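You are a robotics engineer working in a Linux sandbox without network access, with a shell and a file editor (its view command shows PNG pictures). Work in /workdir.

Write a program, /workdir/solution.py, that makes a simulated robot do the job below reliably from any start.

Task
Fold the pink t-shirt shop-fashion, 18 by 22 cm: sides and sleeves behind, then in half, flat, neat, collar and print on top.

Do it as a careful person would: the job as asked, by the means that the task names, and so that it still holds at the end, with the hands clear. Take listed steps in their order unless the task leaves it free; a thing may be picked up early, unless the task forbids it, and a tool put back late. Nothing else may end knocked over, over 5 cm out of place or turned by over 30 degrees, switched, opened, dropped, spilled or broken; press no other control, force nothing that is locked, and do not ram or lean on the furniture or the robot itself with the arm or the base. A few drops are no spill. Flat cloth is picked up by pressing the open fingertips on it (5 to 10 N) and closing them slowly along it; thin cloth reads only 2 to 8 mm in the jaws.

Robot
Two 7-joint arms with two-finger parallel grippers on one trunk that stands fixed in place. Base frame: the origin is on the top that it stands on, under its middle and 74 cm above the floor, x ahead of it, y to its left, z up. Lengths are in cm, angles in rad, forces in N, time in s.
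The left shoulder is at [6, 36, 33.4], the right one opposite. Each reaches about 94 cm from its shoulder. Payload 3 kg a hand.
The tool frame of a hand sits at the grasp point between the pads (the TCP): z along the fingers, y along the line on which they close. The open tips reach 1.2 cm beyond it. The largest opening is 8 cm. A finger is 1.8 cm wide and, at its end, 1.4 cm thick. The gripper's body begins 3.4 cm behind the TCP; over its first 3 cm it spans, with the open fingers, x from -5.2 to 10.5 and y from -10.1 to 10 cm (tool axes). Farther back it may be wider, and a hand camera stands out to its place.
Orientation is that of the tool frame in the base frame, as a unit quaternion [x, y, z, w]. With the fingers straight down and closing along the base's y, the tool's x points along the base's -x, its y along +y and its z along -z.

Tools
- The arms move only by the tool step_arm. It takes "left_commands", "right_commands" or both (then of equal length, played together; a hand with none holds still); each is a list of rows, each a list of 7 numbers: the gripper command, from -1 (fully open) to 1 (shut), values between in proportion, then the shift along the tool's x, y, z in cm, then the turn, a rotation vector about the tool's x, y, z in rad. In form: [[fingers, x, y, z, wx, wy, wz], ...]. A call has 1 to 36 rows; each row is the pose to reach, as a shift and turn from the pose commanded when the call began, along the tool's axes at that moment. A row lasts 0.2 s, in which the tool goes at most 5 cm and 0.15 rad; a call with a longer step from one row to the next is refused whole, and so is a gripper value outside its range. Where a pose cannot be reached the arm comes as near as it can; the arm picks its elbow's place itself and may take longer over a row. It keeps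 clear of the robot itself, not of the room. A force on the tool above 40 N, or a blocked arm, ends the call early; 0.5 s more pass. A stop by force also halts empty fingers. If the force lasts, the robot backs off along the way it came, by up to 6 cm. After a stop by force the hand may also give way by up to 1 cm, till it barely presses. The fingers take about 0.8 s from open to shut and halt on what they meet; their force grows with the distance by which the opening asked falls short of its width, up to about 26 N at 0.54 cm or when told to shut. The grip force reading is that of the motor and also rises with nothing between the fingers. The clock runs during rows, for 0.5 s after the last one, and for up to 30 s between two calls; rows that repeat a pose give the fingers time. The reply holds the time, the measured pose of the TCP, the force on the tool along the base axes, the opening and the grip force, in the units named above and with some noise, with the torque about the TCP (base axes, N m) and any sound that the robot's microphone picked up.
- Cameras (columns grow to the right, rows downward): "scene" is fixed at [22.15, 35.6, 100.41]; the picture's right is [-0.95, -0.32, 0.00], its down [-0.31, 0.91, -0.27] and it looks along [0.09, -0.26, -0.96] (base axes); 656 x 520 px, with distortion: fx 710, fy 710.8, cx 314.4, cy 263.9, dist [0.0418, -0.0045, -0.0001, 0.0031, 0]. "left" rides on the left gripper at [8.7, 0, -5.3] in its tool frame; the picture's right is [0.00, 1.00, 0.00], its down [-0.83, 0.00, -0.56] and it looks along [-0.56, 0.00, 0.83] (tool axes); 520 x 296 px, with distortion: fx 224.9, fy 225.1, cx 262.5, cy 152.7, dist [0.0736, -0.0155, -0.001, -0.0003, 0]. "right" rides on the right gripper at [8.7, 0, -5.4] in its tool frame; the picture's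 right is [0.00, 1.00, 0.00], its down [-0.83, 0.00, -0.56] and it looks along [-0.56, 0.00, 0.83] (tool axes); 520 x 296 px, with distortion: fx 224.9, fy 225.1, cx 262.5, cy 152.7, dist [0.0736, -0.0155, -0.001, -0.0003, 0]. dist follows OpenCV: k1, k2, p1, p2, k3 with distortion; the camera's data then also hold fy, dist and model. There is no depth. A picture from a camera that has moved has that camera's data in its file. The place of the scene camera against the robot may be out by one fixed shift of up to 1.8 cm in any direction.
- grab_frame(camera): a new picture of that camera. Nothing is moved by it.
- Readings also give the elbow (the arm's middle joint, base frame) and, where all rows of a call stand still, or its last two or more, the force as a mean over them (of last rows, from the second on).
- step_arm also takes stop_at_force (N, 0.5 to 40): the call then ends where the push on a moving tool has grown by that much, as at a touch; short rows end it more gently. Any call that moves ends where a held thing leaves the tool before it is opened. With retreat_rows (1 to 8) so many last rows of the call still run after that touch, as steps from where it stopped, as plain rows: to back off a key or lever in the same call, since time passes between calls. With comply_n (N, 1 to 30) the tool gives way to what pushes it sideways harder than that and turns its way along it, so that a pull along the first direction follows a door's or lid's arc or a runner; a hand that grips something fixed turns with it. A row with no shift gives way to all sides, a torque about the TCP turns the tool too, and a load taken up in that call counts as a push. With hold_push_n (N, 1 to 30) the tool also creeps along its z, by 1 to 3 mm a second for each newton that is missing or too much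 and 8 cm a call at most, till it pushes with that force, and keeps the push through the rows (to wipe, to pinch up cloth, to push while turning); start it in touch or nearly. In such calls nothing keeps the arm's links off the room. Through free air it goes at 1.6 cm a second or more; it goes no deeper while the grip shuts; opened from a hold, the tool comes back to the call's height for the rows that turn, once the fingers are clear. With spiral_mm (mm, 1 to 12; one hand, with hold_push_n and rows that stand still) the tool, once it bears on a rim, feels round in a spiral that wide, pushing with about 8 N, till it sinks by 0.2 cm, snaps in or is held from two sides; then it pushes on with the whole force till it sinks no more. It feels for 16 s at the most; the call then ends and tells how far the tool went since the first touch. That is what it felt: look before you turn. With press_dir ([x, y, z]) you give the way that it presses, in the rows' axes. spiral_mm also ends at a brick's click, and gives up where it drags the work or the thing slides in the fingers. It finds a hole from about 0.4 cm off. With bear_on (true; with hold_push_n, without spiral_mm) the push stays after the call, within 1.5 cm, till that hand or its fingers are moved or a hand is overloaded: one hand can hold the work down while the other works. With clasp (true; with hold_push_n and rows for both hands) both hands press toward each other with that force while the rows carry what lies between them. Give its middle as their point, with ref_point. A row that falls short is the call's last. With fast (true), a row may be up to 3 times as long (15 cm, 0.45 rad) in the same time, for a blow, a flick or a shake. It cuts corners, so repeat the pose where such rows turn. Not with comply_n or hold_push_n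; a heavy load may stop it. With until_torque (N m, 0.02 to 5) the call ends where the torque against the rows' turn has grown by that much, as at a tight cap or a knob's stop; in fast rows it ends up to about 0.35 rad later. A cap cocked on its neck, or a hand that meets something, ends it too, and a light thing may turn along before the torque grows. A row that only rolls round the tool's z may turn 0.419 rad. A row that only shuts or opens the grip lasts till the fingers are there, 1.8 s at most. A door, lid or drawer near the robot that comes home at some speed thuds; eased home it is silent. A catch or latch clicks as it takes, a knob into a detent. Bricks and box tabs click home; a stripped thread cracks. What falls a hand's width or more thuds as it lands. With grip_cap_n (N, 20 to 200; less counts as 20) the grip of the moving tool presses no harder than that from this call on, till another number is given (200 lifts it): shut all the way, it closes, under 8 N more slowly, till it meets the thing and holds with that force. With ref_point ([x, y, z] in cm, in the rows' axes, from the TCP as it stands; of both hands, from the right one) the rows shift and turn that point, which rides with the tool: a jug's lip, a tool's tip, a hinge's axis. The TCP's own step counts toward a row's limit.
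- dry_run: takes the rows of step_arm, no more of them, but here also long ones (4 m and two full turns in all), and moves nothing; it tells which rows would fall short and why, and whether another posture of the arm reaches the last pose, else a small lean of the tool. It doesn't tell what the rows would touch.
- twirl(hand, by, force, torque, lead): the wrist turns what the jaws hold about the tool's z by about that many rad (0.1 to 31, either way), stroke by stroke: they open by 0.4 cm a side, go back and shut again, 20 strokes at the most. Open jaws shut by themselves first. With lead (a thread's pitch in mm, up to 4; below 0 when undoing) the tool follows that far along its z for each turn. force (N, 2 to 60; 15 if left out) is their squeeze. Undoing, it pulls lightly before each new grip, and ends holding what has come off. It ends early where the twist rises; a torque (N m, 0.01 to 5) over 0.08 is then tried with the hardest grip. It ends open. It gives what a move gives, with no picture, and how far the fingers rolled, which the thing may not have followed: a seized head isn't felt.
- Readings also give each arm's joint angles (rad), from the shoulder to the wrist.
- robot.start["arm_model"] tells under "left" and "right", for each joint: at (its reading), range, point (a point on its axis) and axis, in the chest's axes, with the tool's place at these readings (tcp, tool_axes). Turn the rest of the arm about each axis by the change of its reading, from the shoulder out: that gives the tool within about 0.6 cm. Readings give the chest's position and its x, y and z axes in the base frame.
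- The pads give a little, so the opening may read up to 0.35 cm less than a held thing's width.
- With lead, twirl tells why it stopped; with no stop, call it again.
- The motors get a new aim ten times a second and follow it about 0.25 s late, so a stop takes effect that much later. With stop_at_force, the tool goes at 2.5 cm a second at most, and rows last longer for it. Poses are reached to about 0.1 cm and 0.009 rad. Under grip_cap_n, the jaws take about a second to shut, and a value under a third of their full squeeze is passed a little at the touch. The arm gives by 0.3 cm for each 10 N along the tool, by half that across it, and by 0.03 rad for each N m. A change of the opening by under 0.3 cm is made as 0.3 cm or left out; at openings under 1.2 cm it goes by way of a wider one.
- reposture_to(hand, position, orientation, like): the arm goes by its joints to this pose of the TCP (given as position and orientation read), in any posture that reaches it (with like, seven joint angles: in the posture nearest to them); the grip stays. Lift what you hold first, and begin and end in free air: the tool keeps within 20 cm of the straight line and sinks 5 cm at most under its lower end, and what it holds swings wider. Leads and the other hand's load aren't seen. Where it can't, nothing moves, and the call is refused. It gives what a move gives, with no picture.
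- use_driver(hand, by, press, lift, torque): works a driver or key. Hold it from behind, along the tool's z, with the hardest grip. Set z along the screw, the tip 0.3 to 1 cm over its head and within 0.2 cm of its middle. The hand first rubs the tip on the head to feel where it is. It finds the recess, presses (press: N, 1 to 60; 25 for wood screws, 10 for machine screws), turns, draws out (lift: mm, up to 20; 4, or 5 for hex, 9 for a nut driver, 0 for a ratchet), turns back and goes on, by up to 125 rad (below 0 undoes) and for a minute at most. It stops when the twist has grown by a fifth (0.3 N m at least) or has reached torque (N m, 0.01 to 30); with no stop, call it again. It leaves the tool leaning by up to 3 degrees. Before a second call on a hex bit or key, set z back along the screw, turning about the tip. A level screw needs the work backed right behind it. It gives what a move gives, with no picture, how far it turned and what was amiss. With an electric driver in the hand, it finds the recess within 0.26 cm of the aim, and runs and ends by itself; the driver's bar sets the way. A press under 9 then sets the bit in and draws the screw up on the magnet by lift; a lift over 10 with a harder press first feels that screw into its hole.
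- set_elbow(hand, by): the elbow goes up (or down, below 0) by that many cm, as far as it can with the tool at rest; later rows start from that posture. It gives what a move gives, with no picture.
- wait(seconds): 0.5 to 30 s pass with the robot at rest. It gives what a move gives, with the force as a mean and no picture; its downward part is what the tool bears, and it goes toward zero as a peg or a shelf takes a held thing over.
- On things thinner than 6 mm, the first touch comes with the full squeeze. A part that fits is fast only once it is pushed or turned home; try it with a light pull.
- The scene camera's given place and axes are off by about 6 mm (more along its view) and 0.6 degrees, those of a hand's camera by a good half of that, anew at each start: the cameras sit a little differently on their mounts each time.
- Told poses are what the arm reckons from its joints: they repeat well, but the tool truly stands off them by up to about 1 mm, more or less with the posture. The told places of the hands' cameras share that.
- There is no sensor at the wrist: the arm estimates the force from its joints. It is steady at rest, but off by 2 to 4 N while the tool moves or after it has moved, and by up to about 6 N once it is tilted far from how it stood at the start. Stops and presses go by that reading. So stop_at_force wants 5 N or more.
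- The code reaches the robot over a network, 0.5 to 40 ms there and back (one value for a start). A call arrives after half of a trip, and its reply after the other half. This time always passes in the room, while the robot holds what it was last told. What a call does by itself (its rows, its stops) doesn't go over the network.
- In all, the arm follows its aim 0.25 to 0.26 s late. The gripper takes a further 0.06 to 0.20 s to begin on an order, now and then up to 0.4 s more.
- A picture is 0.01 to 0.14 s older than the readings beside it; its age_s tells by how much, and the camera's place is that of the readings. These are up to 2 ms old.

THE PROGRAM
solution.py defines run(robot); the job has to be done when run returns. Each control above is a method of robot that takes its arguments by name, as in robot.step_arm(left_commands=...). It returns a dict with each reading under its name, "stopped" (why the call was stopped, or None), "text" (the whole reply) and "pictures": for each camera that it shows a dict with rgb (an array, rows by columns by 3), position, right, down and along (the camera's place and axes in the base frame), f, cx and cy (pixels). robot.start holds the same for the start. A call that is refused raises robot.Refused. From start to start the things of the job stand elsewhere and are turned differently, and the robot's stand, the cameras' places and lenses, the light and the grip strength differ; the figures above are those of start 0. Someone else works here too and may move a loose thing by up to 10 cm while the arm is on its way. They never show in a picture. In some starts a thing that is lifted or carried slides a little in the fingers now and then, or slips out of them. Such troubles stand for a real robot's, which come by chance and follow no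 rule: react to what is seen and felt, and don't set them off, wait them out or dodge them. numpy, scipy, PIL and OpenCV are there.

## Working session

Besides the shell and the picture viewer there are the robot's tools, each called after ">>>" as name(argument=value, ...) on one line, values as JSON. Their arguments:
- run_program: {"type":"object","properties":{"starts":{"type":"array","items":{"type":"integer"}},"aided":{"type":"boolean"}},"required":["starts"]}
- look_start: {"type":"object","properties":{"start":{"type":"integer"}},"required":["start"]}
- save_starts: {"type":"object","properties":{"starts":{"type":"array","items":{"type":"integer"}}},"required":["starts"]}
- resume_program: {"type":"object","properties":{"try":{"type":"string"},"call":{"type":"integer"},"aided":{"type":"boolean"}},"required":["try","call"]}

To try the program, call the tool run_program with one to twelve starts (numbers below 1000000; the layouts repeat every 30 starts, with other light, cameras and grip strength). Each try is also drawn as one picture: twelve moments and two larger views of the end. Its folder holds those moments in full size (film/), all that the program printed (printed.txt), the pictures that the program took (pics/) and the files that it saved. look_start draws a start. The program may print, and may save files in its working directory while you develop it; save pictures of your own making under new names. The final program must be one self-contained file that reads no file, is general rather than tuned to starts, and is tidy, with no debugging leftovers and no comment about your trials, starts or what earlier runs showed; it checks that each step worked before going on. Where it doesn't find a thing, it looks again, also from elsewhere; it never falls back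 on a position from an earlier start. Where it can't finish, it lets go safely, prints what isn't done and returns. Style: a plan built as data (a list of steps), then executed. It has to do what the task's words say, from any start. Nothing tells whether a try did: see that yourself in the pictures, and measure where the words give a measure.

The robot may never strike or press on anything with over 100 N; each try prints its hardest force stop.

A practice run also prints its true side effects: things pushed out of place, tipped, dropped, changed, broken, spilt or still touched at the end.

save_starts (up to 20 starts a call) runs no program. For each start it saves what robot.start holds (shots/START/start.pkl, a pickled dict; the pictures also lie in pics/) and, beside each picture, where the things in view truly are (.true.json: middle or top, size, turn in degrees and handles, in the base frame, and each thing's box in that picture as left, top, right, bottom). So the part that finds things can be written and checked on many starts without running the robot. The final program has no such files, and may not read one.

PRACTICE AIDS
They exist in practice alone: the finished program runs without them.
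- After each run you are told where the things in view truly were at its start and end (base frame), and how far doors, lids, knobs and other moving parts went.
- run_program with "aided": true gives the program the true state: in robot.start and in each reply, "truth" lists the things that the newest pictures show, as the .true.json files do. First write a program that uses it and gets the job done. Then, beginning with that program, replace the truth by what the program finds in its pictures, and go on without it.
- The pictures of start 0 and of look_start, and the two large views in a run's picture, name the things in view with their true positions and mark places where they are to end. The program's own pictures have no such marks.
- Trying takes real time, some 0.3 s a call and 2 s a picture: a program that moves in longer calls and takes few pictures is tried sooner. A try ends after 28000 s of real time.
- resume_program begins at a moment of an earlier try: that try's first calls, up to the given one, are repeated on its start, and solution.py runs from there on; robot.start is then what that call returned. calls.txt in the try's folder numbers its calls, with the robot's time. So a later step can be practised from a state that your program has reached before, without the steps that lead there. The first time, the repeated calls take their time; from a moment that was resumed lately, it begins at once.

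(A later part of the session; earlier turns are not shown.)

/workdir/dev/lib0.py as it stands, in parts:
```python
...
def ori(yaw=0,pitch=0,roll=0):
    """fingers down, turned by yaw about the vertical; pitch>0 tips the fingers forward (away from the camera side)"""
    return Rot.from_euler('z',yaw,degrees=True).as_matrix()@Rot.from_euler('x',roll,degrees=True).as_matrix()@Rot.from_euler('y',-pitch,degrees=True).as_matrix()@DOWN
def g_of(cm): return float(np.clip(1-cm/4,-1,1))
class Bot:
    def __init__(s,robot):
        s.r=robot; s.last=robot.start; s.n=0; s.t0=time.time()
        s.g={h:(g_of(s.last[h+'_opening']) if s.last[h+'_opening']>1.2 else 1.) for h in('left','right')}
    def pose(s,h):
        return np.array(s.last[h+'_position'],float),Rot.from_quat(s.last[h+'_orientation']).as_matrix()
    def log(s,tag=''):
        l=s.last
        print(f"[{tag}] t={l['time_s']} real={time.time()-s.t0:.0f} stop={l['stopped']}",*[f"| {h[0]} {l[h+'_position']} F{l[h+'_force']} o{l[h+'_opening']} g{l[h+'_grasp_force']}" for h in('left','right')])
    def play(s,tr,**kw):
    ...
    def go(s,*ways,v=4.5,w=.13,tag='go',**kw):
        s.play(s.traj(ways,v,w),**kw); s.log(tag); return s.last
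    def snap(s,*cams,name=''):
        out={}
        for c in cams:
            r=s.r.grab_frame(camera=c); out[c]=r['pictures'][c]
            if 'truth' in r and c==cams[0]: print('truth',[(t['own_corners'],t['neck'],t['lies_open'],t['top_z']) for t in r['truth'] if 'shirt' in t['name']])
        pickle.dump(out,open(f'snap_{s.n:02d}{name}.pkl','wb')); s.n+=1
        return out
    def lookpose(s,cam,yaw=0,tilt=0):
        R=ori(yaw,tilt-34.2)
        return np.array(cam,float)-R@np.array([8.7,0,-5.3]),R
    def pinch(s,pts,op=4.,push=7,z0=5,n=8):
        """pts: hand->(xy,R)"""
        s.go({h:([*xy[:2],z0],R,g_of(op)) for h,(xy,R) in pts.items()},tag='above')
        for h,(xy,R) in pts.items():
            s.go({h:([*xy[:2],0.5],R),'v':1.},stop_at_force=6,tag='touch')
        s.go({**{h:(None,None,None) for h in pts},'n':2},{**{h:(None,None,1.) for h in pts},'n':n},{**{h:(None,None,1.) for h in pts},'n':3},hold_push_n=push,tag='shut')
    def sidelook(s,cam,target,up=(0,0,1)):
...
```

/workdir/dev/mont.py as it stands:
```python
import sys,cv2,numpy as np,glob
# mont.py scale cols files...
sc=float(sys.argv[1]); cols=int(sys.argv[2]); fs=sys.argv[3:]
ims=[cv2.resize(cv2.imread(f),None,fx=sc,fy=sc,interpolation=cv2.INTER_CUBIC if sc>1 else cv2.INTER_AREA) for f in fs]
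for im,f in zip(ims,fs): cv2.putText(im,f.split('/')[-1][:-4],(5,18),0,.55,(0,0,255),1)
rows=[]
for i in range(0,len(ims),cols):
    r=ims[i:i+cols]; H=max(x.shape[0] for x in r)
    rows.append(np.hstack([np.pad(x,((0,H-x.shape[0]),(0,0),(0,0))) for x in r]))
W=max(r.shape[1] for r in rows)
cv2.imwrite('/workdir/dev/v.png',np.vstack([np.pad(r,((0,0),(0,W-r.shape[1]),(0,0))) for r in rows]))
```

```bash
cd /workdir/dev; cat > vis0.py <<'E'
def project(cam,P):
    P=np.asarray(P,float)-np.asarray(cam['position'])
    z=P@np.asarray(cam['along']); z=np.where(z>1e-3,z,np.nan)
    x=P@np.asarray(cam['right'])/z; y=P@np.asarray(cam['down'])/z
    k1,k2,p1,p2,k3=cam.get('dist',[0]*5)
    r=x*x+y*y; r=np.where(r<3,r,np.nan)
    s=1+k1*r+k2*r*r+k3*r**3
    u=x*s+2*p1*x*y+p2*(r+2*x*x); v=y*s+p1*(r+2*y*y)+2*p2*x*y
    return np.stack([cam['f']*u+cam['cx'],cam.get('fy',cam['f'])*v+cam['cy']],-1)
X1,Y1,RES=70,65,5
GX,GY=np.meshgrid(X1-np.arange(65*RES)/RES,Y1-np.arange(125*RES)/RES,indexing='ij')
def topview(cam,z=0.3):
    uv=np.nan_to_num(project(cam,np.stack([GX,GY,0*GX+z],-1)),nan=-9).astype(np.float32)
    return cv2.remap(cam['rgb'],uv[...,0],uv[...,1],cv2.INTER_CUBIC)
def chroma(im):
    im=cv2.GaussianBlur(im.astype(np.float32),(0,0),1.0)+4
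    return np.log(im[...,0]/im[...,1]),np.log(im[...,1]/im[...,2])
def pink(top):
    a,b=chroma(top); ok=(top.min(2)>40)&(GX>15)&(GX<58)&(abs(GY)<45)
    t=ok&(b>np.percentile(b[ok],50)-.02)
    a=a-np.median(a[t]); b=b-np.median(b[t])
    m=((a>.06)&(b<-.08)&(a-b>.19)&(top.max(2)>25)).astype(np.uint8)
    m=cv2.morphologyEx(m,cv2.MORPH_OPEN,np.ones((3,3),np.uint8))
    m=cv2.morphologyEx(m,cv2.MORPH_CLOSE,np.ones((5,5),np.uint8))
    n,l,st,_=cv2.connectedComponentsWithStats(m)
    if n<2: return m>0
    return l==1+np.argmax(st[1:,4])
def draw(top,m=None,pts=(),name=None):
    im=top.copy()
    for x in range(10,71,10):
        r=int((X1-x)*RES); cv2.putText(im,str(x),(0,r),0,.35,(255,255,0),1)
        for y in range(-60,61,10): cv2.circle(im,(int((Y1-y)*RES),r),1,(0,0,255),-1)
    for y in range(-60,61,10): cv2.putText(im,str(y),(int((Y1-y)*RES)-6,10),0,.35,(255,255,0),1)
    if m is not None:
        cv2.drawContours(im,cv2.findContours(m.astype(np.uint8),cv2.RETR_LIST,cv2.CHAIN_APPROX_NONE)[0],-1,(0,255,0),1)
    for p in pts: cv2.circle(im,(int((Y1-p[1])*RES),int((X1-p[0])*RES)),4,(255,0,0),1)
    if name: cv2.imwrite(name,im[:,:,::-1])
    return im
def view(b,h,cam=(34,0,55),yaw=0,tilt=10,name='v'):
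    b.go({h:(*b.lookpose(cam,yaw,tilt),-1.)},tag='look')
    c=b.snap(h)[h]; top=topview(c); m=pink(top)
    draw(top,m,name=f'top_{b.n:02d}{name}.png')
    return np.stack([GX[m],GY[m]],1)
def tip(P,d,inset=2.):
    s=P@d; q=P[s>s.max()-inset*1.5]; e=P[np.argmax(s)]
    q=q[np.linalg.norm(q-e,axis=1)<inset*2]
    return q.mean(0)
E
cat > mk.sh <<'E'
cat /workdir/dev/lib0.py /workdir/dev/vis0.py /workdir/dev/e.py > /workdir/solution.py
E
python3 - <<'E'
s=open('lib0.py').read()
s=s.replace("""s.go({h:([*xy[:2],0.5],R),'v':1.},stop_at_force=6,tag='touch')""","""s.go({h:([*xy[:2],0.5],R),'v':4.5},stop_at_force=6,tag='touch')""").replace("z0=5,n=8","z0=4,n=5").replace("'n':2},{**{h:(None,None,1.) for h in pts},'n':n},{**{h:(None,None,1.) for h in pts},'n':3}","'n':1},{**{h:(None,None,1.) for h in pts},'n':n},{**{h:(None,None,1.) for h in pts},'n':1}").replace("stop={l['stopped']}","stop={str(l['stopped'])[:45]} {'REACH' if 'out of reach' in l['text'] else ''}")
open('lib0.py','w').write(s)
E
cat > e.py <<'E'
def run(robot):
    b=Bot(robot)
    b.go({'right':([35,-40,35],ori()),'left':([38,35,40],ori(0))})
    P=view(b,'left',(32,25,50))
    c=P.mean(0); p=c+np.array([4,-2]); print(c,p)
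    R=ori(-20,-15)
    b.go({'left':([*p,14],R,g_of(4))})
    b.pinch({'left':(p,R)},op=4,z0=7)
    b.go({'left':([38,18,30],ori(-30))},{'left':([38,0,52],ori(-45,20))},{'left':([38,-8,45],ori(-45,20))},{'left':([39,38,5],ori(-20,0))})
    P=view(b,'right',(32,-15,45))
    p=tip(P,np.array([0,-1.])); print(p)
    b.go({'left':([39,38,5],None,-1.),'right':([*p,10],ori(90),g_of(4))},{'left':([38,40,35],ori())})
    b.pinch({'right':(p,ori(90))},op=4)
    b.go({'right':([38,-5,30],ori(60))},{'right':([38,0,64],ori(45,20))},{'right':([38,6,55],ori(45,20))},{'right':([39,-45,5],ori(20,0))})
    P=view(b,'left',(32,-5,50))
    p=tip(P,np.array([0,1.])); print(p)
    b.go({'left':([*p,10],ori(-90),g_of(4))})
    b.pinch({'left':(p,ori(-90))},op=4)
    b.go({'left':([45,22,42],ori(-45)),'right':([45,-26,42],ori(45))})
    b.snap('scene','left','right')
    b.go({'left':([45,22,20],ori(-45)),'right':([45,-26,20],ori(45))},{'left':([30,22,4],ori(-45,-20)),'right':([30,-26,4],ori(45,-20))})
    b.go({'left':(None,None,-1.),'right':(None,None,-1.),'n':3},{'left':([35,22,20],ori(-45,-20)),'right':([35,-26,20],ori(45,-20))},{'right':([35,-45,40],ori())})
    P=view(b,'left',(32,0,55))
E
sh mk.sh
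```

```text
(no output)
```

>>> run_program(starts=[2,3,6,9], aided=true)

```text
start 2: the program ran to its end; ended at 72 s after 29 calls; force stops 0; side effects: none; picture: runs/007_start2/film.png
truly, at the start (base frame, cm): pink t-shirt middle [32.2, 25.9, 2.2], its own corners (two of the hem, then the upper outer ends) [[33.6, 20.5, 0.3], [31.7, 26.4, 0.2], [38.9, 27.9, 0.1], [20.1, 23.7, 0.2]], the middle of its top edge [29.7, 31.1, 0.2], 22% lying open
truly, at the end (base frame, cm): pink t-shirt middle [30.8, 1.5, 1.7], its own corners (two of the hem, then the upper outer ends) [[32.0, -18.1, 0.1], [42.4, 2.9, 0.7], [31.6, 25.8, 0.4], [31.5, -17.2, 1.7]], the middle of its top edge [28.1, 3.9, 0.2], 32% lying open
78947 11.99859649]
[go] t=30.6 real=229 stop=None  | l [38.05, 39.97, 34.88] F[-1.2, 1.1, 1.1] o7.99 g0.1 | r [34.31, 12.03, 10.11] F[0.6, -2.0, -1.0] o4.03 g0.0
[above] t=32.3 real=237 stop=None  | l [38.06, 40.02, 34.93] F[-1.3, 2.1, 1.0] o7.99 g0.2 | r [34.3, 12.01, 3.98] F[2.7, -1.4, -0.7] o4.03 g0.2
[touch] t=34.2 real=248 stop=stopped in row 1 (right hand): the force on t  | l [38.06, 40.02, 34.93] F[-1.2, 2.0, 1.2] o7.99 g0.2 | r [34.27, 12.07, 1.74] F[0.7, -0.9, 2.0] o4.03 g0.8
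[shut] t=41.1 real=303 stop=None  | l [38.05, 40.02, 34.93] F[-1.2, 2.1, 1.2] o7.99 g0.1 | r [34.35, 12.06, 1.66] F[2.2, -2.2, 6.9] o0.86 g3.9
[go] t=48.8 real=365 stop=None  | l [38.06, 40.04, 34.94] F[-1.0, 1.2, 0.3] o7.99 g0.0 | r [38.74, -45.06, 4.97] F[2.2, -1.7, 0.0] o0.58 g22.1
[look] t=51.6 real=390 stop=None  | l [37.78, -5.08, 41.56] F[0.0, 1.3, 1.3] o7.99 g0.0 | r [38.81, -45.06, 4.97] F[1.1, -2.1, -0.7] o0.58 g22.4
truth [([[39.0, -45.7, 1.6], [48.9, -24.9, 0.2], [44.3, -5.3, 0.1], [38.8, -45.0, 3.6]], [41.2, -28.8, 0.2], 0.33, 5.6)]
[43.89394813 -5.73025937]
[go] t=54.8 real=425 stop=None  | l [43.83, -5.72, 10.05] F[1.7, 0.9, 2.6] o4.0 g0.1 | r [38.8, -45.03, 4.97] F[0.9, -2.0, -1.1] o0.58 g22.6
[above] t=55.7 real=433 stop=None  | l [43.92, -5.7, 3.98] F[0.6, 1.5, 1.4] o4.0 g0.0 | r [38.8, -45.04, 4.97] F[1.1, -2.1, -1.2] o0.58 g22.9
[touch] t=57.7 real=450 stop=stopped in row 1 (left hand): the force on th  | l [43.94, -5.77, 1.51] F[0.4, 1.1, 5.4] o4.0 g0.0 | r [38.81, -45.03, 4.97] F[1.1, -2.1, -1.2] o0.58 g22.3
[shut] t=60.0 real=470 stop=None  | l [43.92, -5.78, 1.5] F[-0.3, 1.4, 6.3] o0.43 g23.8 | r [38.81, -45.03, 4.97] F[1.2, -2.0, -1.2] o0.58 g22.3
[go] t=62.8 real=495 stop=None  | l [44.8, 21.86, 41.9] F[-0.3, -4.1, -0.8] o0.47 g23.6 | r [44.99, -25.84, 42.07] F[-0.3, 2.7, -0.4] o0.58 g22.9
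truth [([[45.6, -25.3, 39.5], [49.3, -0.3, 32.5], [44.9, 21.8, 40.5], [45.0, -25.8, 40.6]], [45.1, -2.9, 33.8], 0.2, 43.1)]
[go] t=65.6 real=519 stop=None  | l [30.13, 22.32, 3.94] F[1.3, -7.1, 0.7] o0.47 g23.8 | r [30.16, -26.07, 4.04] F[2.5, 5.1, 0.8] o0.58 g22.5
[go] t=70.3 real=539 stop=None  | l [34.84, 22.06, 19.97] F[-0.4, -0.3, 1.0] o7.96 g0.0 | r [34.76, -45.11, 40.0] F[1.1, -2.1, -0.3] o7.96 g0.0
[look] t=72.4 real=541 stop=None  | l [37.92, 0.18, 46.67] F[0.2, 1.4, 2.1] o7.96 g0.1 | r [34.81, -45.11, 39.95] F[-0.6, -2.2, -0.2] o7.96 g0.1
truth [([[32.0, -18.1, 0.1], [42.4, 2.9, 0.7], [31.6, 25.8, 0.4], [31.5, -17.2, 1.7]], [28.1, 3.9, 0.2], 0.32, 4.8)]

start 3: the program ran to its end; ended at 71 s after 29 calls; force stops 0; side effects: none; picture: runs/007_start3/film.png
truly, at the start (base frame, cm): pink t-shirt middle [35.5, 28.7, 2.2], its own corners (two of the hem, then the upper outer ends) [[38.5, 24.0, 0.3], [34.9, 29.0, 0.2], [41.2, 32.8, 0.1], [24.7, 22.8, 0.2]], the middle of its top edge [31.4, 32.8, 0.2], 22% lying open; gear clock leaflet middle [60.4, 71.5, 9.3], turned -90.0 degrees
truly, at the end (base frame, cm): pink t-shirt middle [38.1, -2.9, 0.8], its own corners (two of the hem, then the upper outer ends) [[44.5, 1.3, 2.3], [27.6, 22.7, 0.3], [49.0, 9.5, 0.1], [29.8, -26.5, 0.7]], the middle of its top edge [48.6, -13.0, 0.2], 58% lying open
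.13411765 11.51686275]
[go] t=31.8 real=249 stop=None  | l [37.9, 40.0, 35.06] F[-0.1, 0.0, 0.2] o7.96 g0.1 | r [30.2, 11.6, 10.02] F[-0.7, 0.6, -0.7] o4.0 g0.1
[above] t=32.7 real=251 stop=None  | l [37.94, 39.98, 35.07] F[-0.2, 0.1, 0.6] o7.96 g0.1 | r [30.19, 11.55, 3.98] F[-1.1, 0.3, -1.2] o4.0 g0.2
[touch] t=34.6 real=262 stop=stopped in row 1 (right hand): the force on t  | l [37.94, 39.99, 35.07] F[-0.2, 0.1, 0.5] o7.96 g0.0 | r [30.08, 11.53, 1.48] F[-0.4, -0.1, -0.6] o4.0 g0.2
[shut] t=37.7 real=286 stop=None  | l [37.94, 39.98, 35.08] F[-0.2, 0.0, 0.6] o7.96 g0.1 | r [30.12, 11.6, 1.43] F[0.8, 2.1, 7.9] o0.43 g36.6
[go] t=46.0 real=351 stop=None  | l [37.94, 39.98, 35.07] F[-0.3, -0.3, 1.2] o7.96 g0.0 | r [39.08, -44.91, 5.09] F[1.2, 0.6, -1.0] o0.43 g35.6
[look] t=48.9 real=371 stop=None  | l [37.76, -5.02, 41.57] F[1.5, -0.6, 0.4] o7.96 g0.1 | r [39.1, -44.92, 5.11] F[-1.3, 1.1, -0.6] o0.43 g34.8
truth [([[49.8, -14.8, 1.1], [39.2, -2.4, 0.3], [45.7, -3.2, 0.7], [39.8, -44.8, 4.3]], [42.9, -26.0, 0.9], 0.37, 5.6)]
[39.74968153 -4.15541401]
[go] t=52.1 real=392 stop=None  | l [39.67, -4.29, 9.98] F[-1.0, 0.3, 1.7] o3.96 g0.1 | r [39.1, -44.9, 5.11] F[-1.2, 1.2, -0.7] o0.43 g35.2
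[above] t=53.0 real=399 stop=None  | l [39.77, -4.17, 4.01] F[-0.9, 0.1, 1.7] o3.96 g0.0 | r [39.1, -44.91, 5.11] F[-1.7, 2.3, -0.9] o0.43 g35.3
[touch] t=54.9 real=417 stop=stopped in row 1 (left hand): the force on th  | l [39.74, -4.13, 1.54] F[-0.1, -0.9, 3.6] o3.96 g0.1 | r [39.1, -44.92, 5.11] F[-1.6, 2.4, -0.9] o0.43 g35.5
[shut] t=58.2 real=442 stop=None  | l [39.75, -4.18, 1.5] F[0.9, -1.4, 7.0] o0.25 g43.0 | r [39.1, -44.91, 5.12] F[-1.7, 2.3, -0.9] o0.43 g35.5
[go] t=60.9 real=463 stop=None  | l [45.17, 22.09, 41.73] F[0.4, -1.6, -0.6] o0.25 g42.3 | r [44.98, -25.96, 42.0] F[0.3, -0.2, -1.0] o0.43 g35.0
truth [([[51.0, 2.3, 26.8], [44.1, 23.2, 40.2], [49.8, 9.3, 11.4], [45.6, -25.5, 41.2]], [47.0, -14.9, 20.2], 0.2, 42.5)]
[go] t=64.4 real=488 stop=None  | l [30.02, 22.14, 4.05] F[0.7, -0.9, 0.5] o0.25 g42.6 | r [29.89, -26.2, 4.04] F[-0.1, 1.9, -0.8] o0.43 g35.5
[go] t=68.5 real=498 stop=None  | l [34.98, 21.87, 19.98] F[0.4, -0.2, 0.0] o7.99 g0.0 | r [34.96, -44.96, 40.0] F[-0.9, 2.1, -0.9] o7.99 g0.0
[look] t=70.6 real=501 stop=None  | l [37.73, 0.15, 46.76] F[0.0, 1.1, 0.7] o7.99 g0.1 | r [34.99, -44.94, 39.97] F[-1.0, 1.4, -0.1] o7.99 g0.1
truth [([[44.5, 1.3, 2.3], [27.6, 22.7, 0.3], [49.0, 9.5, 0.1], [29.8, -26.5, 0.7]], [48.6, -13.0, 0.2], 0.58, 4.1)]

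start 6: the program ran to its end; ended at 67 s after 29 calls; force stops 0; side effects: none; picture: runs/007_start6/film.png
truly, at the start (base frame, cm): pink t-shirt middle [36.6, 26.9, 2.2], its own corners (two of the hem, then the upper outer ends) [[37.1, 21.4, 0.3], [36.2, 27.5, 0.2], [43.6, 27.9, 0.1], [24.3, 26.7, 0.2]], the middle of its top edge [34.9, 32.4, 0.2], 22% lying open; gear clock leaflet middle [60.3, 71.5, 9.3], turned -90.0 degrees
truly, at the end (base frame, cm): pink t-shirt middle [35.5, -3.0, 1.0], its own corners (two of the hem, then the upper outer ends) [[36.6, 2.6, 3.3], [28.0, 22.9, 0.2], [46.9, 7.9, 0.1], [27.9, -28.9, 1.7]], the middle of its top edge [44.3, -14.6, 0.2], 59% lying open
33762]
[go] t=30.3 real=243 stop=None  | l [38.1, 39.97, 34.97] F[-0.4, 0.2, -1.0] o7.99 g0.0 | r [36.44, 13.69, 10.02] F[-2.5, -0.2, -0.2] o4.0 g0.1
[above] t=31.2 real=245 stop=None  | l [38.11, 39.98, 34.98] F[-0.4, 0.7, -0.7] o7.99 g0.2 | r [36.43, 13.87, 4.09] F[-2.4, 0.1, -0.5] o4.0 g0.0
[touch] t=33.2 real=254 stop=stopped in row 1 (right hand): the force on t  | l [38.11, 39.98, 34.98] F[-0.6, 0.3, -1.0] o7.99 g0.0 | r [36.46, 13.8, 1.59] F[-2.3, 0.4, 3.3] o4.0 g0.1
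[shut] t=36.1 real=274 stop=None  | l [38.11, 39.98, 34.98] F[-0.2, 0.3, -1.0] o7.99 g0.0 | r [36.5, 13.82, 1.55] F[-2.1, 1.9, 7.5] o0.34 g24.7
[go] t=43.6 real=334 stop=None  | l [38.11, 39.99, 34.98] F[-0.3, 0.8, -0.6] o7.99 g0.0 | r [38.63, -45.15, 4.82] F[-1.5, 2.2, -0.8] o0.32 g24.6
[look] t=46.4 real=355 stop=None  | l [37.77, -5.07, 41.6] F[0.6, -0.1, -0.1] o7.99 g0.1 | r [38.72, -45.09, 4.81] F[-0.9, 0.4, -0.9] o0.32 g25.2
truth [([[46.6, -13.2, 3.9], [33.1, -2.5, 0.2], [47.7, -4.4, 0.1], [36.3, -46.2, 4.0]], [41.8, -25.5, 0.2], 0.39, 5.1)]
[34.44356436 -3.47392739]
[go] t=49.6 real=379 stop=None  | l [34.29, -3.6, 9.91] F[1.9, -1.2, -0.4] o4.0 g0.1 | r [38.72, -45.12, 4.81] F[-1.9, 0.7, -2.1] o0.32 g24.4
[above] t=50.5 real=386 stop=None  | l [34.36, -3.45, 4.04] F[0.7, -0.6, -0.4] o4.0 g0.1 | r [38.71, -45.11, 4.81] F[-1.9, 0.6, -1.2] o0.32 g24.3
[touch] t=52.5 real=400 stop=stopped in row 1 (left hand): the force on th  | l [34.5, -3.5, 1.51] F[0.5, -0.9, 1.5] o4.0 g0.0 | r [38.72, -45.12, 4.81] F[-1.9, 0.6, -1.3] o0.32 g24.4
[shut] t=54.8 real=424 stop=None  | l [34.53, -3.55, 1.48] F[1.0, -0.2, 7.4] o0.27 g25.9 | r [38.71, -45.12, 4.81] F[-1.9, 0.7, -1.3] o0.32 g24.5
[go] t=57.8 real=448 stop=None  | l [44.76, 21.83, 41.83] F[0.1, -1.4, -1.9] o0.27 g26.2 | r [44.91, -25.95, 41.98] F[-0.9, 0.7, -0.8] o0.32 g24.8
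truth [([[49.9, 4.6, 31.1], [44.4, 22.8, 39.8], [46.7, 8.0, 11.2], [43.3, -28.1, 41.0]], [47.2, -15.8, 20.6], 0.23, 42.4)]
[go] t=60.4 real=470 stop=None  | l [30.02, 22.14, 4.03] F[1.9, -1.0, -0.6] o0.25 g25.8 | r [29.88, -26.17, 4.08] F[-1.1, 2.7, -1.5] o0.32 g24.3
[go] t=64.7 real=482 stop=None  | l [34.95, 21.99, 20.0] F[0.6, -0.6, -1.5] o7.96 g0.1 | r [35.03, -44.95, 40.02] F[-1.2, 0.5, -0.8] o7.99 g0.0
[look] t=66.8 real=485 stop=None  | l [37.72, 0.05, 46.67] F[2.3, 0.9, -1.5] o7.96 g0.0 | r [35.16, -44.95, 40.01] F[-1.4, -1.0, -1.1] o7.99 g0.1
truth [([[36.6, 2.6, 3.3], [28.0, 22.9, 0.2], [46.9, 7.9, 0.1], [27.9, -28.9, 1.7]], [44.3, -14.6, 0.2], 0.59, 4.4)]

start 9: the program ran to its end; ended at 75 s after 29 calls; force stops 0; side effects: none; picture: runs/007_start9/film.png
truly, at the start (base frame, cm): pink t-shirt middle [37.9, 26.1, 2.2], its own corners (two of the hem, then the upper outer ends) [[39.8, 20.8, 0.3], [37.4, 26.5, 0.2], [44.4, 28.8, 0.1], [26.1, 22.8, 0.1]], the middle of its top edge [34.9, 31.0, 0.2], 22% lying open; gear clock leaflet middle [60.4, 76.5, 9.3], turned -90.0 degrees
truly, at the end (base frame, cm): pink t-shirt middle [30.8, 5.9, 1.8], its own corners (two of the hem, then the upper outer ends) [[38.9, 9.8, 0.3], [30.4, 23.2, 0.2], [30.7, 25.8, 0.2], [32.2, -20.0, 0.1]], the middle of its top edge [35.2, 3.0, 1.2], 29% lying open
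867 10.57849462]
[go] t=31.4 real=232 stop=None  | l [38.04, 40.04, 34.95] F[-0.8, 0.7, 1.1] o7.97 g0.1 | r [31.12, 10.58, 10.07] F[-1.7, -0.6, -0.6] o4.0 g0.1
[above] t=32.3 real=233 stop=None  | l [38.07, 40.03, 34.95] F[-1.2, 0.2, 1.2] o7.97 g0.0 | r [31.28, 10.53, 4.05] F[-1.5, -0.1, 0.8] o4.0 g0.1
[touch] t=34.2 real=243 stop=stopped in row 1 (right hand): the force on t  | l [38.07, 40.04, 34.95] F[-1.2, 0.3, 1.4] o7.97 g0.1 | r [31.27, 10.6, 1.44] F[-1.6, 0.9, 1.0] o4.0 g0.1
[shut] t=37.3 real=262 stop=None  | l [38.07, 40.04, 34.95] F[-1.4, 0.2, 1.1] o7.97 g0.1 | r [31.34, 10.69, 1.43] F[-2.2, 0.4, 7.5] o0.32 g38.9
[go] t=45.6 real=328 stop=None  | l [38.07, 40.03, 34.95] F[-1.2, -0.9, 0.6] o7.97 g0.1 | r [38.74, -45.08, 5.03] F[-1.0, -0.2, -0.4] o0.32 g38.8
[look] t=48.5 real=349 stop=None  | l [37.7, -5.02, 41.54] F[-0.8, 1.5, 2.4] o7.97 g0.0 | r [38.74, -45.1, 5.04] F[-1.3, 0.0, -0.6] o0.32 g39.2
truth [([[48.8, -15.2, 0.2], [36.5, -2.3, 0.4], [42.0, -1.8, 1.2], [38.0, -45.4, 3.9]], [42.7, -24.0, 0.1], 0.35, 5.3)]
[41.33807107 -3.61827411]
[go] t=52.2 real=373 stop=None  | l [41.4, -3.58, 10.03] F[-0.4, 1.2, 1.7] o3.97 g0.0 | r [38.75, -45.08, 5.04] F[-1.4, 0.2, -0.4] o0.32 g38.8
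[above] t=53.1 real=379 stop=None  | l [41.37, -3.61, 3.99] F[-0.5, -1.4, 1.6] o3.97 g0.1 | r [38.75, -45.07, 5.04] F[-1.2, 0.4, 0.2] o0.32 g39.7
[touch] t=55.0 real=392 stop=stopped in row 1 (left hand): the force on th  | l [41.35, -3.68, 1.6] F[-0.7, 2.9, 4.8] o3.97 g0.0 | r [38.74, -45.08, 5.04] F[-1.2, 0.4, 0.3] o0.32 g39.4
[shut] t=62.7 real=451 stop=None  | l [41.28, -3.76, 1.55] F[-1.5, 0.4, 6.9] o0.68 g6.0 | r [38.75, -45.07, 5.04] F[-1.2, 0.5, 0.2] o0.32 g38.7
[go] t=65.5 real=474 stop=None  | l [44.84, 21.8, 41.92] F[-1.8, -0.6, 0.4] o0.65 g4.2 | r [45.02, -25.99, 42.08] F[-0.3, 2.5, -1.4] o0.32 g38.3
truth [([[50.0, 6.8, 34.7], [43.4, 21.8, 37.6], [44.0, 23.5, 40.6], [44.5, -26.5, 40.9]], [47.3, -1.8, 33.0], 0.25, 42.3)]
[go] t=68.1 real=499 stop=None  | l [30.05, 22.23, 3.98] F[-0.9, -4.9, 1.7] o0.68 g5.0 | r [30.08, -26.29, 3.94] F[-1.0, 2.9, 0.3] o0.32 g39.3
[go] t=72.8 real=516 stop=None  | l [35.03, 22.03, 20.01] F[-1.6, -0.4, 1.0] o7.97 g0.0 | r [35.03, -44.9, 40.08] F[-0.2, 0.4, -0.9] o7.99 g0.1
[look] t=75.0 real=519 stop=None  | l [37.72, 0.08, 46.6] F[-0.6, 1.0, 0.4] o7.97 g0.0 | r [35.06, -44.85, 40.04] F[-1.0, 0.5, -1.2] o7.99 g0.1
truth [([[38.9, 9.8, 0.3], [30.4, 23.2, 0.2], [30.7, 25.8, 0.2], [32.2, -20.0, 0.1]], [35.2, 3.0, 1.2], 0.29, 5.1)]
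```

```bash
cd /workdir; python3 dev/mont.py 0.8 4 runs/007_start{2,3,6,9}/top_*.png
```

```text
(no output)
```

View /workdir/dev/v.png

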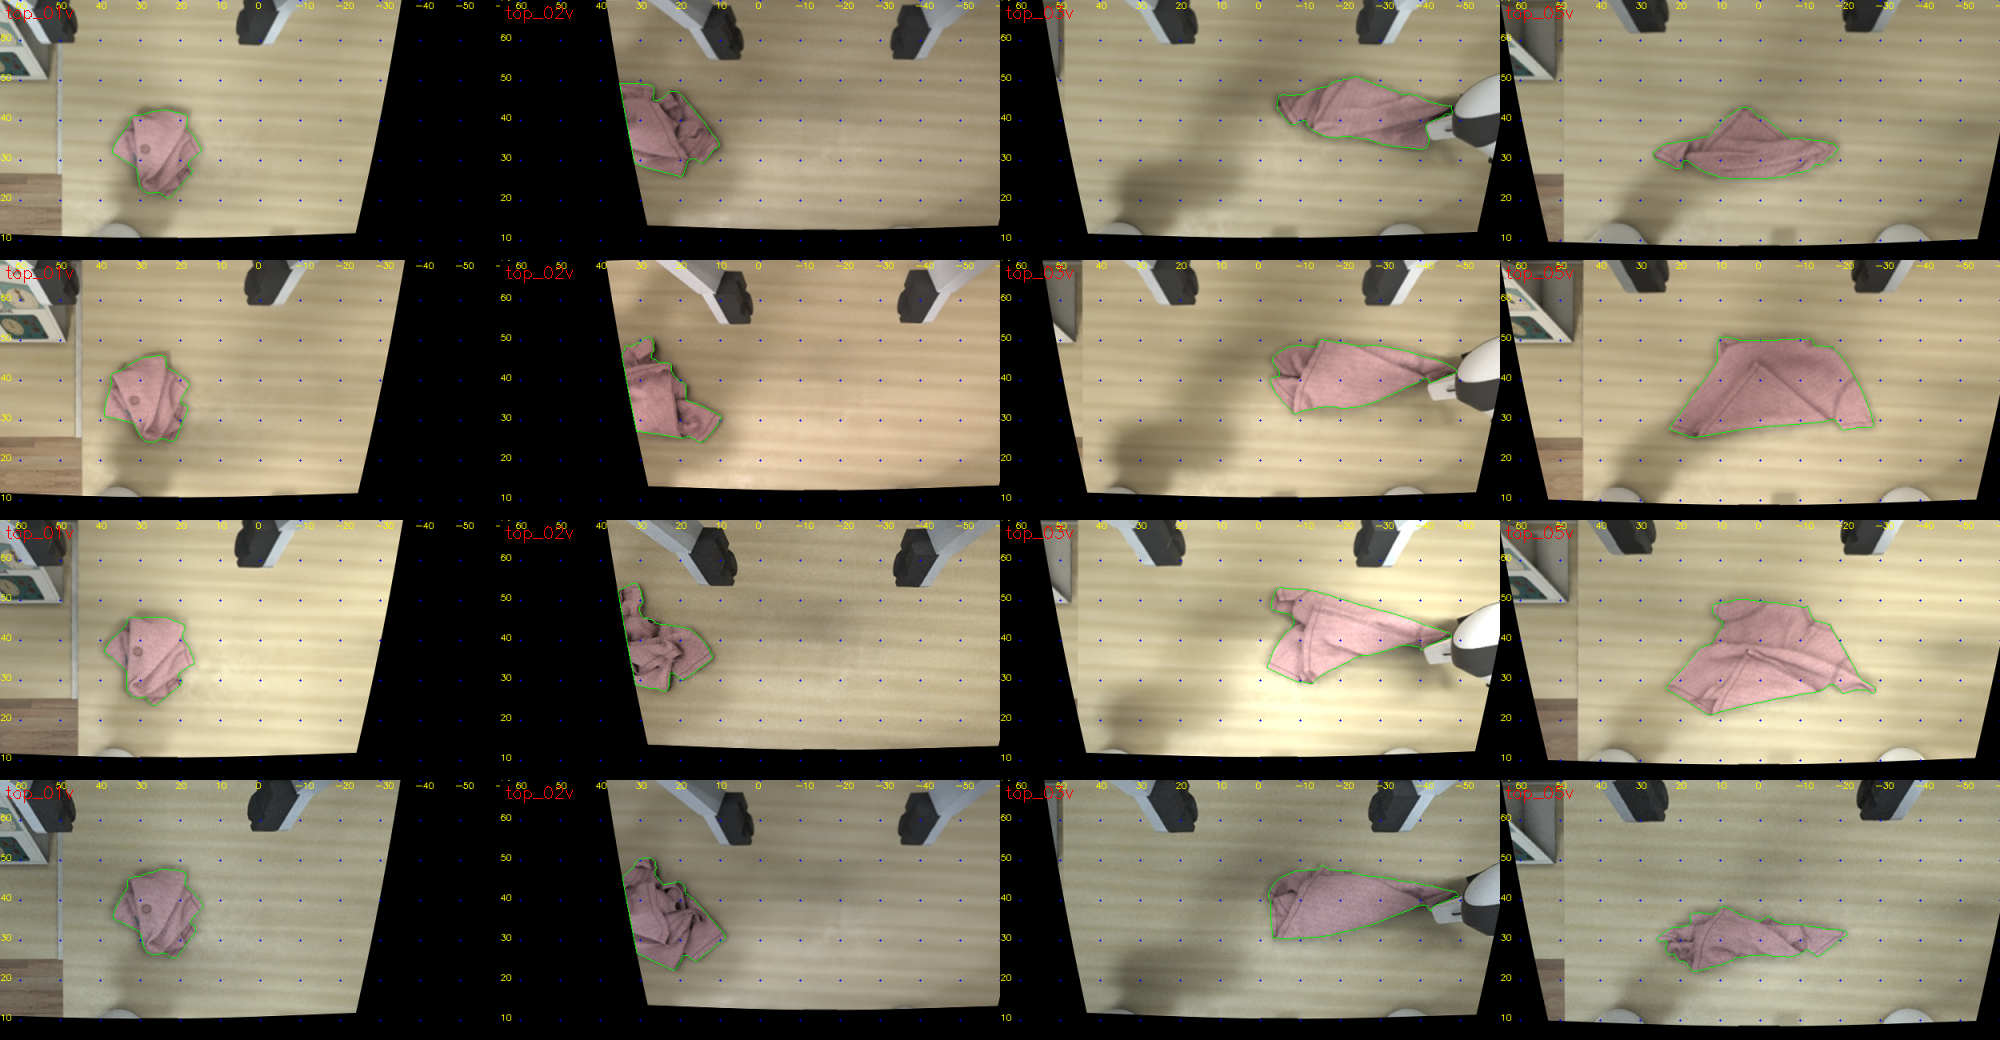

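```bash
cd /workdir/dev
cat > kin.py <<'E'
import numpy as np,pickle
from scipy.spatial.transform import Rotation as Rot
from scipy.optimize import least_squares
exec(open('/workdir/dev/lib0.py').read())
M=pickle.load(open('/workdir/shots/0/start.pkl','rb'))['arm_model']
def rod(a,t):
    K=np.array([[0,-a[2],a[1]],[a[2],0,-a[0]],[-a[1],a[0],0]]); return np.eye(3)+np.sin(t)*K+(1-np.cos(t))*K@K
def fk(h,q):
    m=M[h]; R=np.eye(3); t=np.array([0,0,33.4]); pts=[]; ax=[]
    for i in range(7):
        p=np.array(m['point'][i]); a=np.array(m['axis'][i]); a/=np.linalg.norm(a)
        pts.append(R@p+t); ax.append(R@a)
        Ri=rod(a,q[i]-m['at'][i]); t=t+R@(p-Ri@p); R=R@Ri
    return R@np.array(m['tcp'])+t,R@np.array(m['tool_axes']).T,np.array(pts),np.array(ax)
def ik(h,p,R,q0=None,w3=0.3):
    lo,hi=np.array(M[h]['range']).T
    s=-1 if h=='left' else 1
    sh=np.array([6,-36*s]); az=np.arctan2(p[1]-sh[1],p[0]-6)
    q=np.array([s*az,0,0,2.2,0,1.0,0]) if q0 is None else np.array(q0)
    def f(q):
        P,Q,_,_=fk(h,q)
        return np.r_[P-p,30*Rot.from_matrix(Q@R.T).as_rotvec(),w3*q[2]*.3]
    r=least_squares(f,np.clip(q,lo+.03,hi-.03),bounds=(lo+.02,hi-.02),max_nfev=60)
    return r.x,np.linalg.norm(r.fun[:6])
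def show(h,p,R,q0=None):
    q,e=ik(h,np.array(p,float),R,q0); _,_,pts,_=fk(h,q)
    print(h,np.round(p,1),'err %.2f'%e,q.round(2),'elb',pts[3].round(0),'wr',pts[5].round(0)); return q
if __name__=='__main__':
    for y in (10,15,20,25):
      for x in (16,20,24):
        az=np.degrees(np.arctan2(y-36,x-6))
        for yaw,pit in ((az,-30),(0,-30),(0,0)):
            print(round(yaw),pit,end=' '); show('left',[x,y,1.5],ori(yaw,pit))
    print('air')
    for z in (12,20,35):
        for pit in (60,75,90): show('right',[38,0,z],ori(60,pit)); show('right',[38,0,z],ori(90,pit))
    for pit in (0,30,60,90): show('left',[38,0,72],ori(-48,pit))
E
python3 kin.py
```

```text
-69 -30 left [16.  10.   1.5] err 0.00 [ 1.2   0.31  0.    2.7  -0.    0.65  0.  ] elb [12. 20. 61.] wr [17.  7. 24.]
0 -30 left [16.  10.   1.5] err 0.00 [ 1.1   0.28 -0.    2.78  0.98  0.56  0.13] elb [14. 21. 61.] wr [19. 11. 24.]
0 0 left [16.  10.   1.5] err 0.00 [ 1.52  0.33  0.    2.81  1.56 -0.   -0.04] elb [ 7. 18. 61.] wr [ 7. 10. 22.]
-62 -30 left [20.  10.   1.5] err 0.00 [ 1.08  0.34  0.    2.65 -0.    0.68  0.  ] elb [15. 20. 61.] wr [21.  8. 24.]
0 -30 left [20.  10.   1.5] err 0.00 [ 0.97  0.31 -0.    2.73  0.83  0.59  0.16] elb [16. 22. 61.] wr [23. 11. 24.]
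0 0 left [20.  10.   1.5] err 0.00 [ 1.37  0.33  0.    2.81  1.35 -0.    0.02] elb [10. 18. 61.] wr [11. 10. 22.]
-55 -30 left [24.  10.   1.5] err 0.00 [ 0.96  0.36  0.    2.59 -0.    0.71  0.  ] elb [17. 20. 60.] wr [26.  8. 24.]
0 -30 left [24.  10.   1.5] err 0.00 [ 0.86  0.34 -0.    2.66  0.7   0.63  0.19] elb [18. 22. 61.] wr [27. 12. 24.]
0 0 left [24.  10.   1.5] err 0.00 [ 1.21  0.33  0.    2.81  1.05 -0.    0.16] elb [12. 19. 61.] wr [15. 11. 22.]
-65 -30 left [16.  15.   1.5] err 0.00 [ 1.13  0.26  0.    2.84 -0.    0.57  0.  ] elb [13. 21. 62.] wr [17. 13. 24.]
0 -30 left [16.  15.   1.5] err 0.00 [ 1.02  0.24 -0.    2.89  1.    0.53  0.02] elb [14. 23. 62.] wr [19. 15. 24.]
0 0 left [16.  15.   1.5] err 0.00 [ 1.46  0.33 -0.    2.81  2.09 -0.   -0.63] elb [ 8. 18. 61.] wr [ 9. 10. 22.]
-56 -30 left [20.  15.   1.5] err 0.00 [ 0.98  0.28  0.    2.78 -0.    0.6   0.  ] elb [15. 22. 61.] wr [22. 13. 24.]
0 -30 left [20.  15.   1.5] err 0.00 [ 0.88  0.26 -0.    2.83  0.82  0.56  0.07] elb [16. 23. 62.] wr [23. 16. 24.]
0 0 left [20.  15.   1.5] err 0.00 [ 1.32  0.33  0.    2.81  1.86 -0.   -0.54] elb [10. 18. 61.] wr [12. 10. 22.]
-49 -30 left [24.  15.   1.5] err 0.00 [ 0.86  0.31  0.    2.71 -0.    0.64  0.  ] elb [17. 23. 61.] wr [26. 13. 24.]
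0 -30 left [24.  15.   1.5] err 0.00 [ 0.77  0.29 -0.    2.76  0.67  0.59  0.12] elb [18. 24. 61.] wr [27. 16. 24.]
0 0 left [24.  15.   1.5] err 0.00 [ 1.19  0.33  0.    2.81  1.58 -0.   -0.4 ] elb [13. 19. 61.] wr [16. 12. 22.]
-58 -30 left [16.  20.   1.5] err 0.00 [ 1.01  0.21  0.    2.96 -0.    0.49  0.  ] elb [14. 23. 63.] wr [17. 18. 24.]
0 -30 left [16.  20.   1.5] err 0.00 [ 0.92  0.21 -0.    2.98  0.99  0.49 -0.08] elb [15. 24. 63.] wr [19. 19. 24.]
0 0 left [16.  20.   1.5] err 0.00 [ 1.25  0.33 -0.01  2.82  2.63  0.01 -1.39] elb [12. 19. 61.] wr [14. 11. 22.]
-49 -30 left [20.  20.   1.5] err 0.00 [ 0.85  0.24  0.    2.9  -0.    0.53  0.  ] elb [16. 24. 62.] wr [22. 18. 24.]
0 -30 left [20.  20.   1.5] err 0.00 [ 0.77  0.23 -0.    2.92  0.77  0.52 -0.01] elb [17. 25. 62.] wr [23. 20. 24.]
0 0 left [20.  20.   1.5] err 0.00 [ 1.16  0.33 -0.    2.81  2.33 -0.   -1.17] elb [13. 19. 61.] wr [17. 12. 22.]
-42 -30 left [24.  20.   1.5] err 0.00 [ 0.73  0.27  0.    2.82 -0.    0.58  0.  ] elb [18. 25. 62.] wr [26. 18. 24.]
0 -30 left [24.  20.   1.5] err 0.00 [ 0.64  0.26 -0.    2.84  0.6   0.56  0.05] elb [19. 26. 62.] wr [27. 20. 24.]
0 0 left [24.  20.   1.5] err 0.00 [ 1.07  0.33 -0.    2.81  2.   -0.   -0.93] elb [15. 20. 61.] wr [19. 13. 22.]
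-48 -30 left [16.  25.   1.5] err 0.00 [-0.36  0.37  0.83  3.02 -0.86  0.58  0.57] elb [24. 36. 61.] wr [22. 25. 23.]
0 -30 left [16.  25.   1.5] err 0.00 [ 1.85  0.38 -0.91  3.02  1.28  0.75 -0.39] elb [ 8. 18. 61.] wr [19. 22. 24.]
0 0 left [16.  25.   1.5] err 0.00 [ 1.09  0.31 -0.07  2.9   2.84  0.07 -1.82] elb [15. 21. 61.] wr [18. 16. 22.]
-38 -30 left [20.  25.   1.5] err 0.00 [ 0.46  0.21  0.16  2.99 -0.12  0.47  0.08] elb [18. 28. 63.] wr [23. 24. 24.]
0 -30 left [20.  25.   1.5] err 0.00 [ 0.61  0.21 -0.    3.    0.68  0.47 -0.08] elb [18. 28. 63.] wr [23. 24. 24.]
0 0 left [20.  25.   1.5] err 0.00 [ 0.84  0.33 -0.01  2.82  2.81  0.01 -1.98] elb [18. 23. 61.] wr [24. 17. 22.]
-31 -30 left [24.  25.   1.5] err 0.00 [ 0.55  0.24  0.    2.9  -0.    0.53  0.  ] elb [19. 28. 62.] wr [26. 24. 24.]
0 -30 left [24.  25.   1.5] err 0.00 [ 0.49  0.23 -0.    2.91  0.49  0.52 -0.  ] elb [20. 29. 62.] wr [27. 25. 24.]
0 0 left [24.  25.   1.5] err 0.00 [ 0.85  0.33 -0.    2.81  2.35 -0.   -1.5 ] elb [18. 22. 61.] wr [23. 16. 22.]
air
right [38  0 12] err 7.97 [-0.65  0.98  1.18  2.74  0.   -0.56 -1.09] elb [ 33. -47.  48.] wr [ 28. -17.  23.]
right [38  0 12] err 0.00 [ 0.66  0.22  0.    2.56  2.    0.86 -2.76] elb [ 18. -27.  62.] wr [ 35. -14.  29.]
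right [38  0 12] err 7.67 [-0.99  1.71  1.02  2.74 -0.27 -0.56 -1.72] elb [ 29. -58.  25.] wr [ 27. -19.  18.]
right [38  0 12] err 0.00 [ 0.55  0.32 -0.    2.58  2.04  1.19 -2.91] elb [ 21. -27.  61.] wr [ 36. -18.  26.]
right [38  0 12] err 7.75 [-0.98  1.71  0.86  2.67 -0.88 -0.56 -1.33] elb [ 28. -58.  24.] wr [ 26. -21.  12.]
right [38  0 12] err 0.00 [ 0.64  0.48 -0.17  2.55  2.07  1.58 -3.  ] elb [ 24. -24.  58.] wr [ 37. -21.  21.]
right [38  0 20] err 5.34 [-0.75  0.58  1.44  2.83 -0.   -0.56 -0.68] elb [ 25. -43.  59.] wr [ 26. -17.  29.]
right [38  0 20] err 0.00 [ 0.68 -0.02 -0.    2.62  1.87  0.78 -2.53] elb [ 12. -31.  65.] wr [ 33. -14.  37.]
right [38  0 20] err 8.36 [ 2.15 -1.52 -1.84  2.83  0.   -0.56 -1.65] elb [ 30. -58.  33.] wr [ 27. -20.  26.]
right [38  0 20] err 0.00 [ 0.57  0.06 -0.    2.65  1.99  1.1  -2.73] elb [ 14. -31.  64.] wr [ 34. -18.  33.]
right [38  0 20] err 7.35 [ 2.1  -1.71 -2.1   2.8  -0.6  -0.56 -1.5 ] elb [ 28. -59.  25.] wr [ 26. -20.  19.]
right [38  0 20] err 0.00 [ 0.48  0.2  -0.    2.65  2.03  1.44 -2.88] elb [ 19. -29.  63.] wr [ 36. -21.  28.]
right [38  0 35] err 0.00 [ 1.49 -0.39 -0.75  2.87 -0.23 -0.44 -0.16] elb [ 11. -43.  65.] wr [ 26. -19.  38.]
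right [38  0 35] err 0.00 [ 0.69 -0.38 -0.    2.62  1.49  0.73 -2.01] elb [  3. -39.  66.] wr [ 30. -16.  49.]
right [38  0 35] err 4.22 [ 1.89 -0.67 -1.12  2.89  0.   -0.56 -0.61] elb [ 18. -50.  60.] wr [ 25. -18.  37.]
right [38  0 35] err 0.00 [ 0.6  -0.35 -0.    2.66  1.79  0.95 -2.3 ] elb [  4. -38.  66.] wr [ 31. -18.  46.]
right [38  0 35] err 8.07 [ 2.07 -1.43 -1.49  2.9   0.   -0.56 -1.41] elb [ 28. -59.  38.] wr [ 27. -20.  35.]
right [38  0 35] err 0.00 [ 0.52 -0.26 -0.    2.7   1.98  1.24 -2.51] elb [  6. -36.  66.] wr [ 33. -21.  42.]
left [38  0 72] err 0.00 [ 0.84  0.17 -0.    0.76  0.    2.21  0.01] elb [15. 26. 63.] wr [32.  7. 93.]
left [38  0 72] err 0.00 [ 0.85 -0.37 -0.    1.63 -0.    1.36  0.01] elb [ 3. 39. 66.] wr [26. 13. 86.]
left [38  0 72] err 0.00 [ 0.84 -0.63 -0.    2.13 -0.01  0.59  0.01] elb [-2. 45. 64.] wr [23. 17. 75.]
left [38  0 72] err 0.00 [ 0.78 -0.62 -0.02  2.41 -0.35 -0.23  0.33] elb [-2. 44. 64.] wr [26. 17. 64.]
```

```bash
cd /workdir/dev; python3 - <<'E'
s=open('lib0.py').read()
s=s.replace("class Bot:","LOG=open('log.txt','a',buffering=1)\ndef log(*a): print(*a,file=LOG)\nclass Bot:").replace("        print(f\"[{tag}]","        log(f\"[{tag}]").replace("if 'truth' in r and c==cams[0]: print('truth',","if 'truth' in r and c==cams[0]: s.truth=([t for t in r['truth'] if 'shirt' in t['name']]+[None])[0]; log('truth',")
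open('lib0.py','w').write(s)
E
cat >> vis0.py <<'E'
REF={}
def tableref(h,cam):
    top=topview(cam); a,b=chroma(top); ok=(top.min(2)>40)&(GX>18)&(GX<55)&(abs(GY)<42)
    t=ok&(b>np.percentile(b[ok],50)-.02); REF[h]=(np.median(a[t]),np.median(b[t]))
def pinkmask(h,rgb):
    a,b=chroma(rgb); a-=REF[h][0]; b-=REF[h][1]
    return (a>.08)&(b<-.06)&(a-b>.24)&(rgb.max(2)>25)
def rays(cam,uv):
    K=np.array([[cam['f'],0,cam['cx']],[0,cam['fy'],cam['cy']],[0,0,1]])
    n=cv2.undistortPoints(np.asarray(uv,np.float64).reshape(-1,1,2),K,np.array(cam['dist'],float)).reshape(-1,2)
    return n[:,:1]*cam['right']+n[:,1:]*cam['down']+cam['along']
def lowest(h,cam,hold):
    m=cv2.morphologyEx(pinkmask(h,cam['rgb']).astype(np.uint8),cv2.MORPH_OPEN,np.ones((3,3),np.uint8))
    n,l,st,_=cv2.connectedComponentsWithStats(m)
    if n<2: return None
    v,u=np.nonzero(l==1+np.argmax(st[1:,4])); d=rays(cam,np.c_[u,v])
    d/=np.linalg.norm(d[:,:2],axis=1)[:,None]
    k=d[:,2]<d[:,2].min()+.03; e=d[np.argmin(d[:,2])]; k&=np.linalg.norm(d-e,axis=1)<.1
    return cam['position'],np.r_[d[k,:2].mean(0),e[2]]
def meet(rs):
    A=np.zeros((3,3)); y=np.zeros(3)
    for o,d in rs:
        d=d/np.linalg.norm(d); M=np.eye(3)-np.outer(d,d); A+=M; y+=M@o
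    return np.linalg.solve(A,y)
SG={'left':1,'right':-1}; OT={'left':'right','right':'left'}
def hangpose(h): return np.array([40,-3.*SG[h],70]),ori(-60*SG[h],30)
def airgrasp(b,h):
    s=SG[h]; hold=b.pose(OT[h])[0]; rs=[]; R=ori(-90*s,56)
    for x in (47,35):
        c=np.array([x,hold[1]+s*25,25]); b.go({h:(c-R@[8.7,0,-5.3],R,-1.)},tag='side')
        rs.append(lowest(h,b.snap(h,name='side')[h],hold))
    p=meet(rs); log('tip',p.round(1),rs); R=ori(-90*s,68); a=R[:,2]
    g=p+[0,0,1.8]
    b.go({h:(g-a*8,R,-1.)},tag='near'); b.snap(h,name='near')
    b.go({h:(g+a*.5,R,-1.),'v':3},{h:(None,None,1.)},{h:(None,None,1.),'n':2},tag='airshut'); b.snap(h,name='shut')
    return hold[2]-g[2]
E
cat > e.py <<'E'
def run(robot):
    b=Bot(robot)
    b.go({'right':b.lookpose((32,-30,45),0,10),'left':b.lookpose((32,28,48),0,10)})
    tableref('right',b.snap('right')['right']); c=b.snap('left')['left']; tableref('left',c)
    m=pink(topview(c)); P=np.c_[GX[m],GY[m]]
    p=P.mean(0)+np.array([3,0]); az=np.degrees(np.arctan2(p[1]-36,p[0]-6))
    R=ori(az,-20)
    b.go({'left':([*p,14],R,g_of(4)),'right':([42,-30,30],ori(-90*-1,40))})
    b.pinch({'left':(p,R)},op=4,z0=7)
    b.go({'left':([38,18,35],ori(-30))},{'left':hangpose('left')})
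    h='right'
    for i in range(3):
        s=SG[h]; o=OT[h]
        L=airgrasp(b,h); log('L',L)
        if i==2: break
        b.go({h:([40,s*14,52],ori(-80*s,40)),o:([40,-s*14,62],ori(80*s,30))})
        b.go({o:(None,None,-1.)},{o:([42,-s*26,60],ori(90*s,40)),h:([40,s*8,68],ori(-60*s,30))},{o:([44,-s*26,35],ori(90*s,56)),h:hangpose(h)})
        h=o
    w=L/2-1.5
    b.go({k:([48,SG[k]*(w-3),42],ori(-90*SG[k],20)) for k in SG})
    b.go({**{k:([48,SG[k]*(w+4),42],ori(-90*SG[k],20)) for k in SG},'v':.7},stop_at_force=5,tag='stretch')
    w=(b.pose('left')[0][1]-b.pose('right')[0][1])/2-.5
    b.snap('left','right',name='two')
    b.go({k:([48,SG[k]*w,28],ori(-90*SG[k],10)) for k in SG},{k:([28,SG[k]*w,3],ori(-70*SG[k],-20)) for k in SG})
    b.go({k:(None,None,g_of(4)) for k in SG},{k:([30,SG[k]*(w+2),16],None) for k in SG},{'right':([35,-45,40],ori()),'left':b.lookpose((32,0,55),0,10)})
    view(b,'left',(32,0,55))
    print(L,2*w,b.truth['own_corners'],b.truth['lies_open'])
E
sh mk.sh
```

```text
(no output)
```

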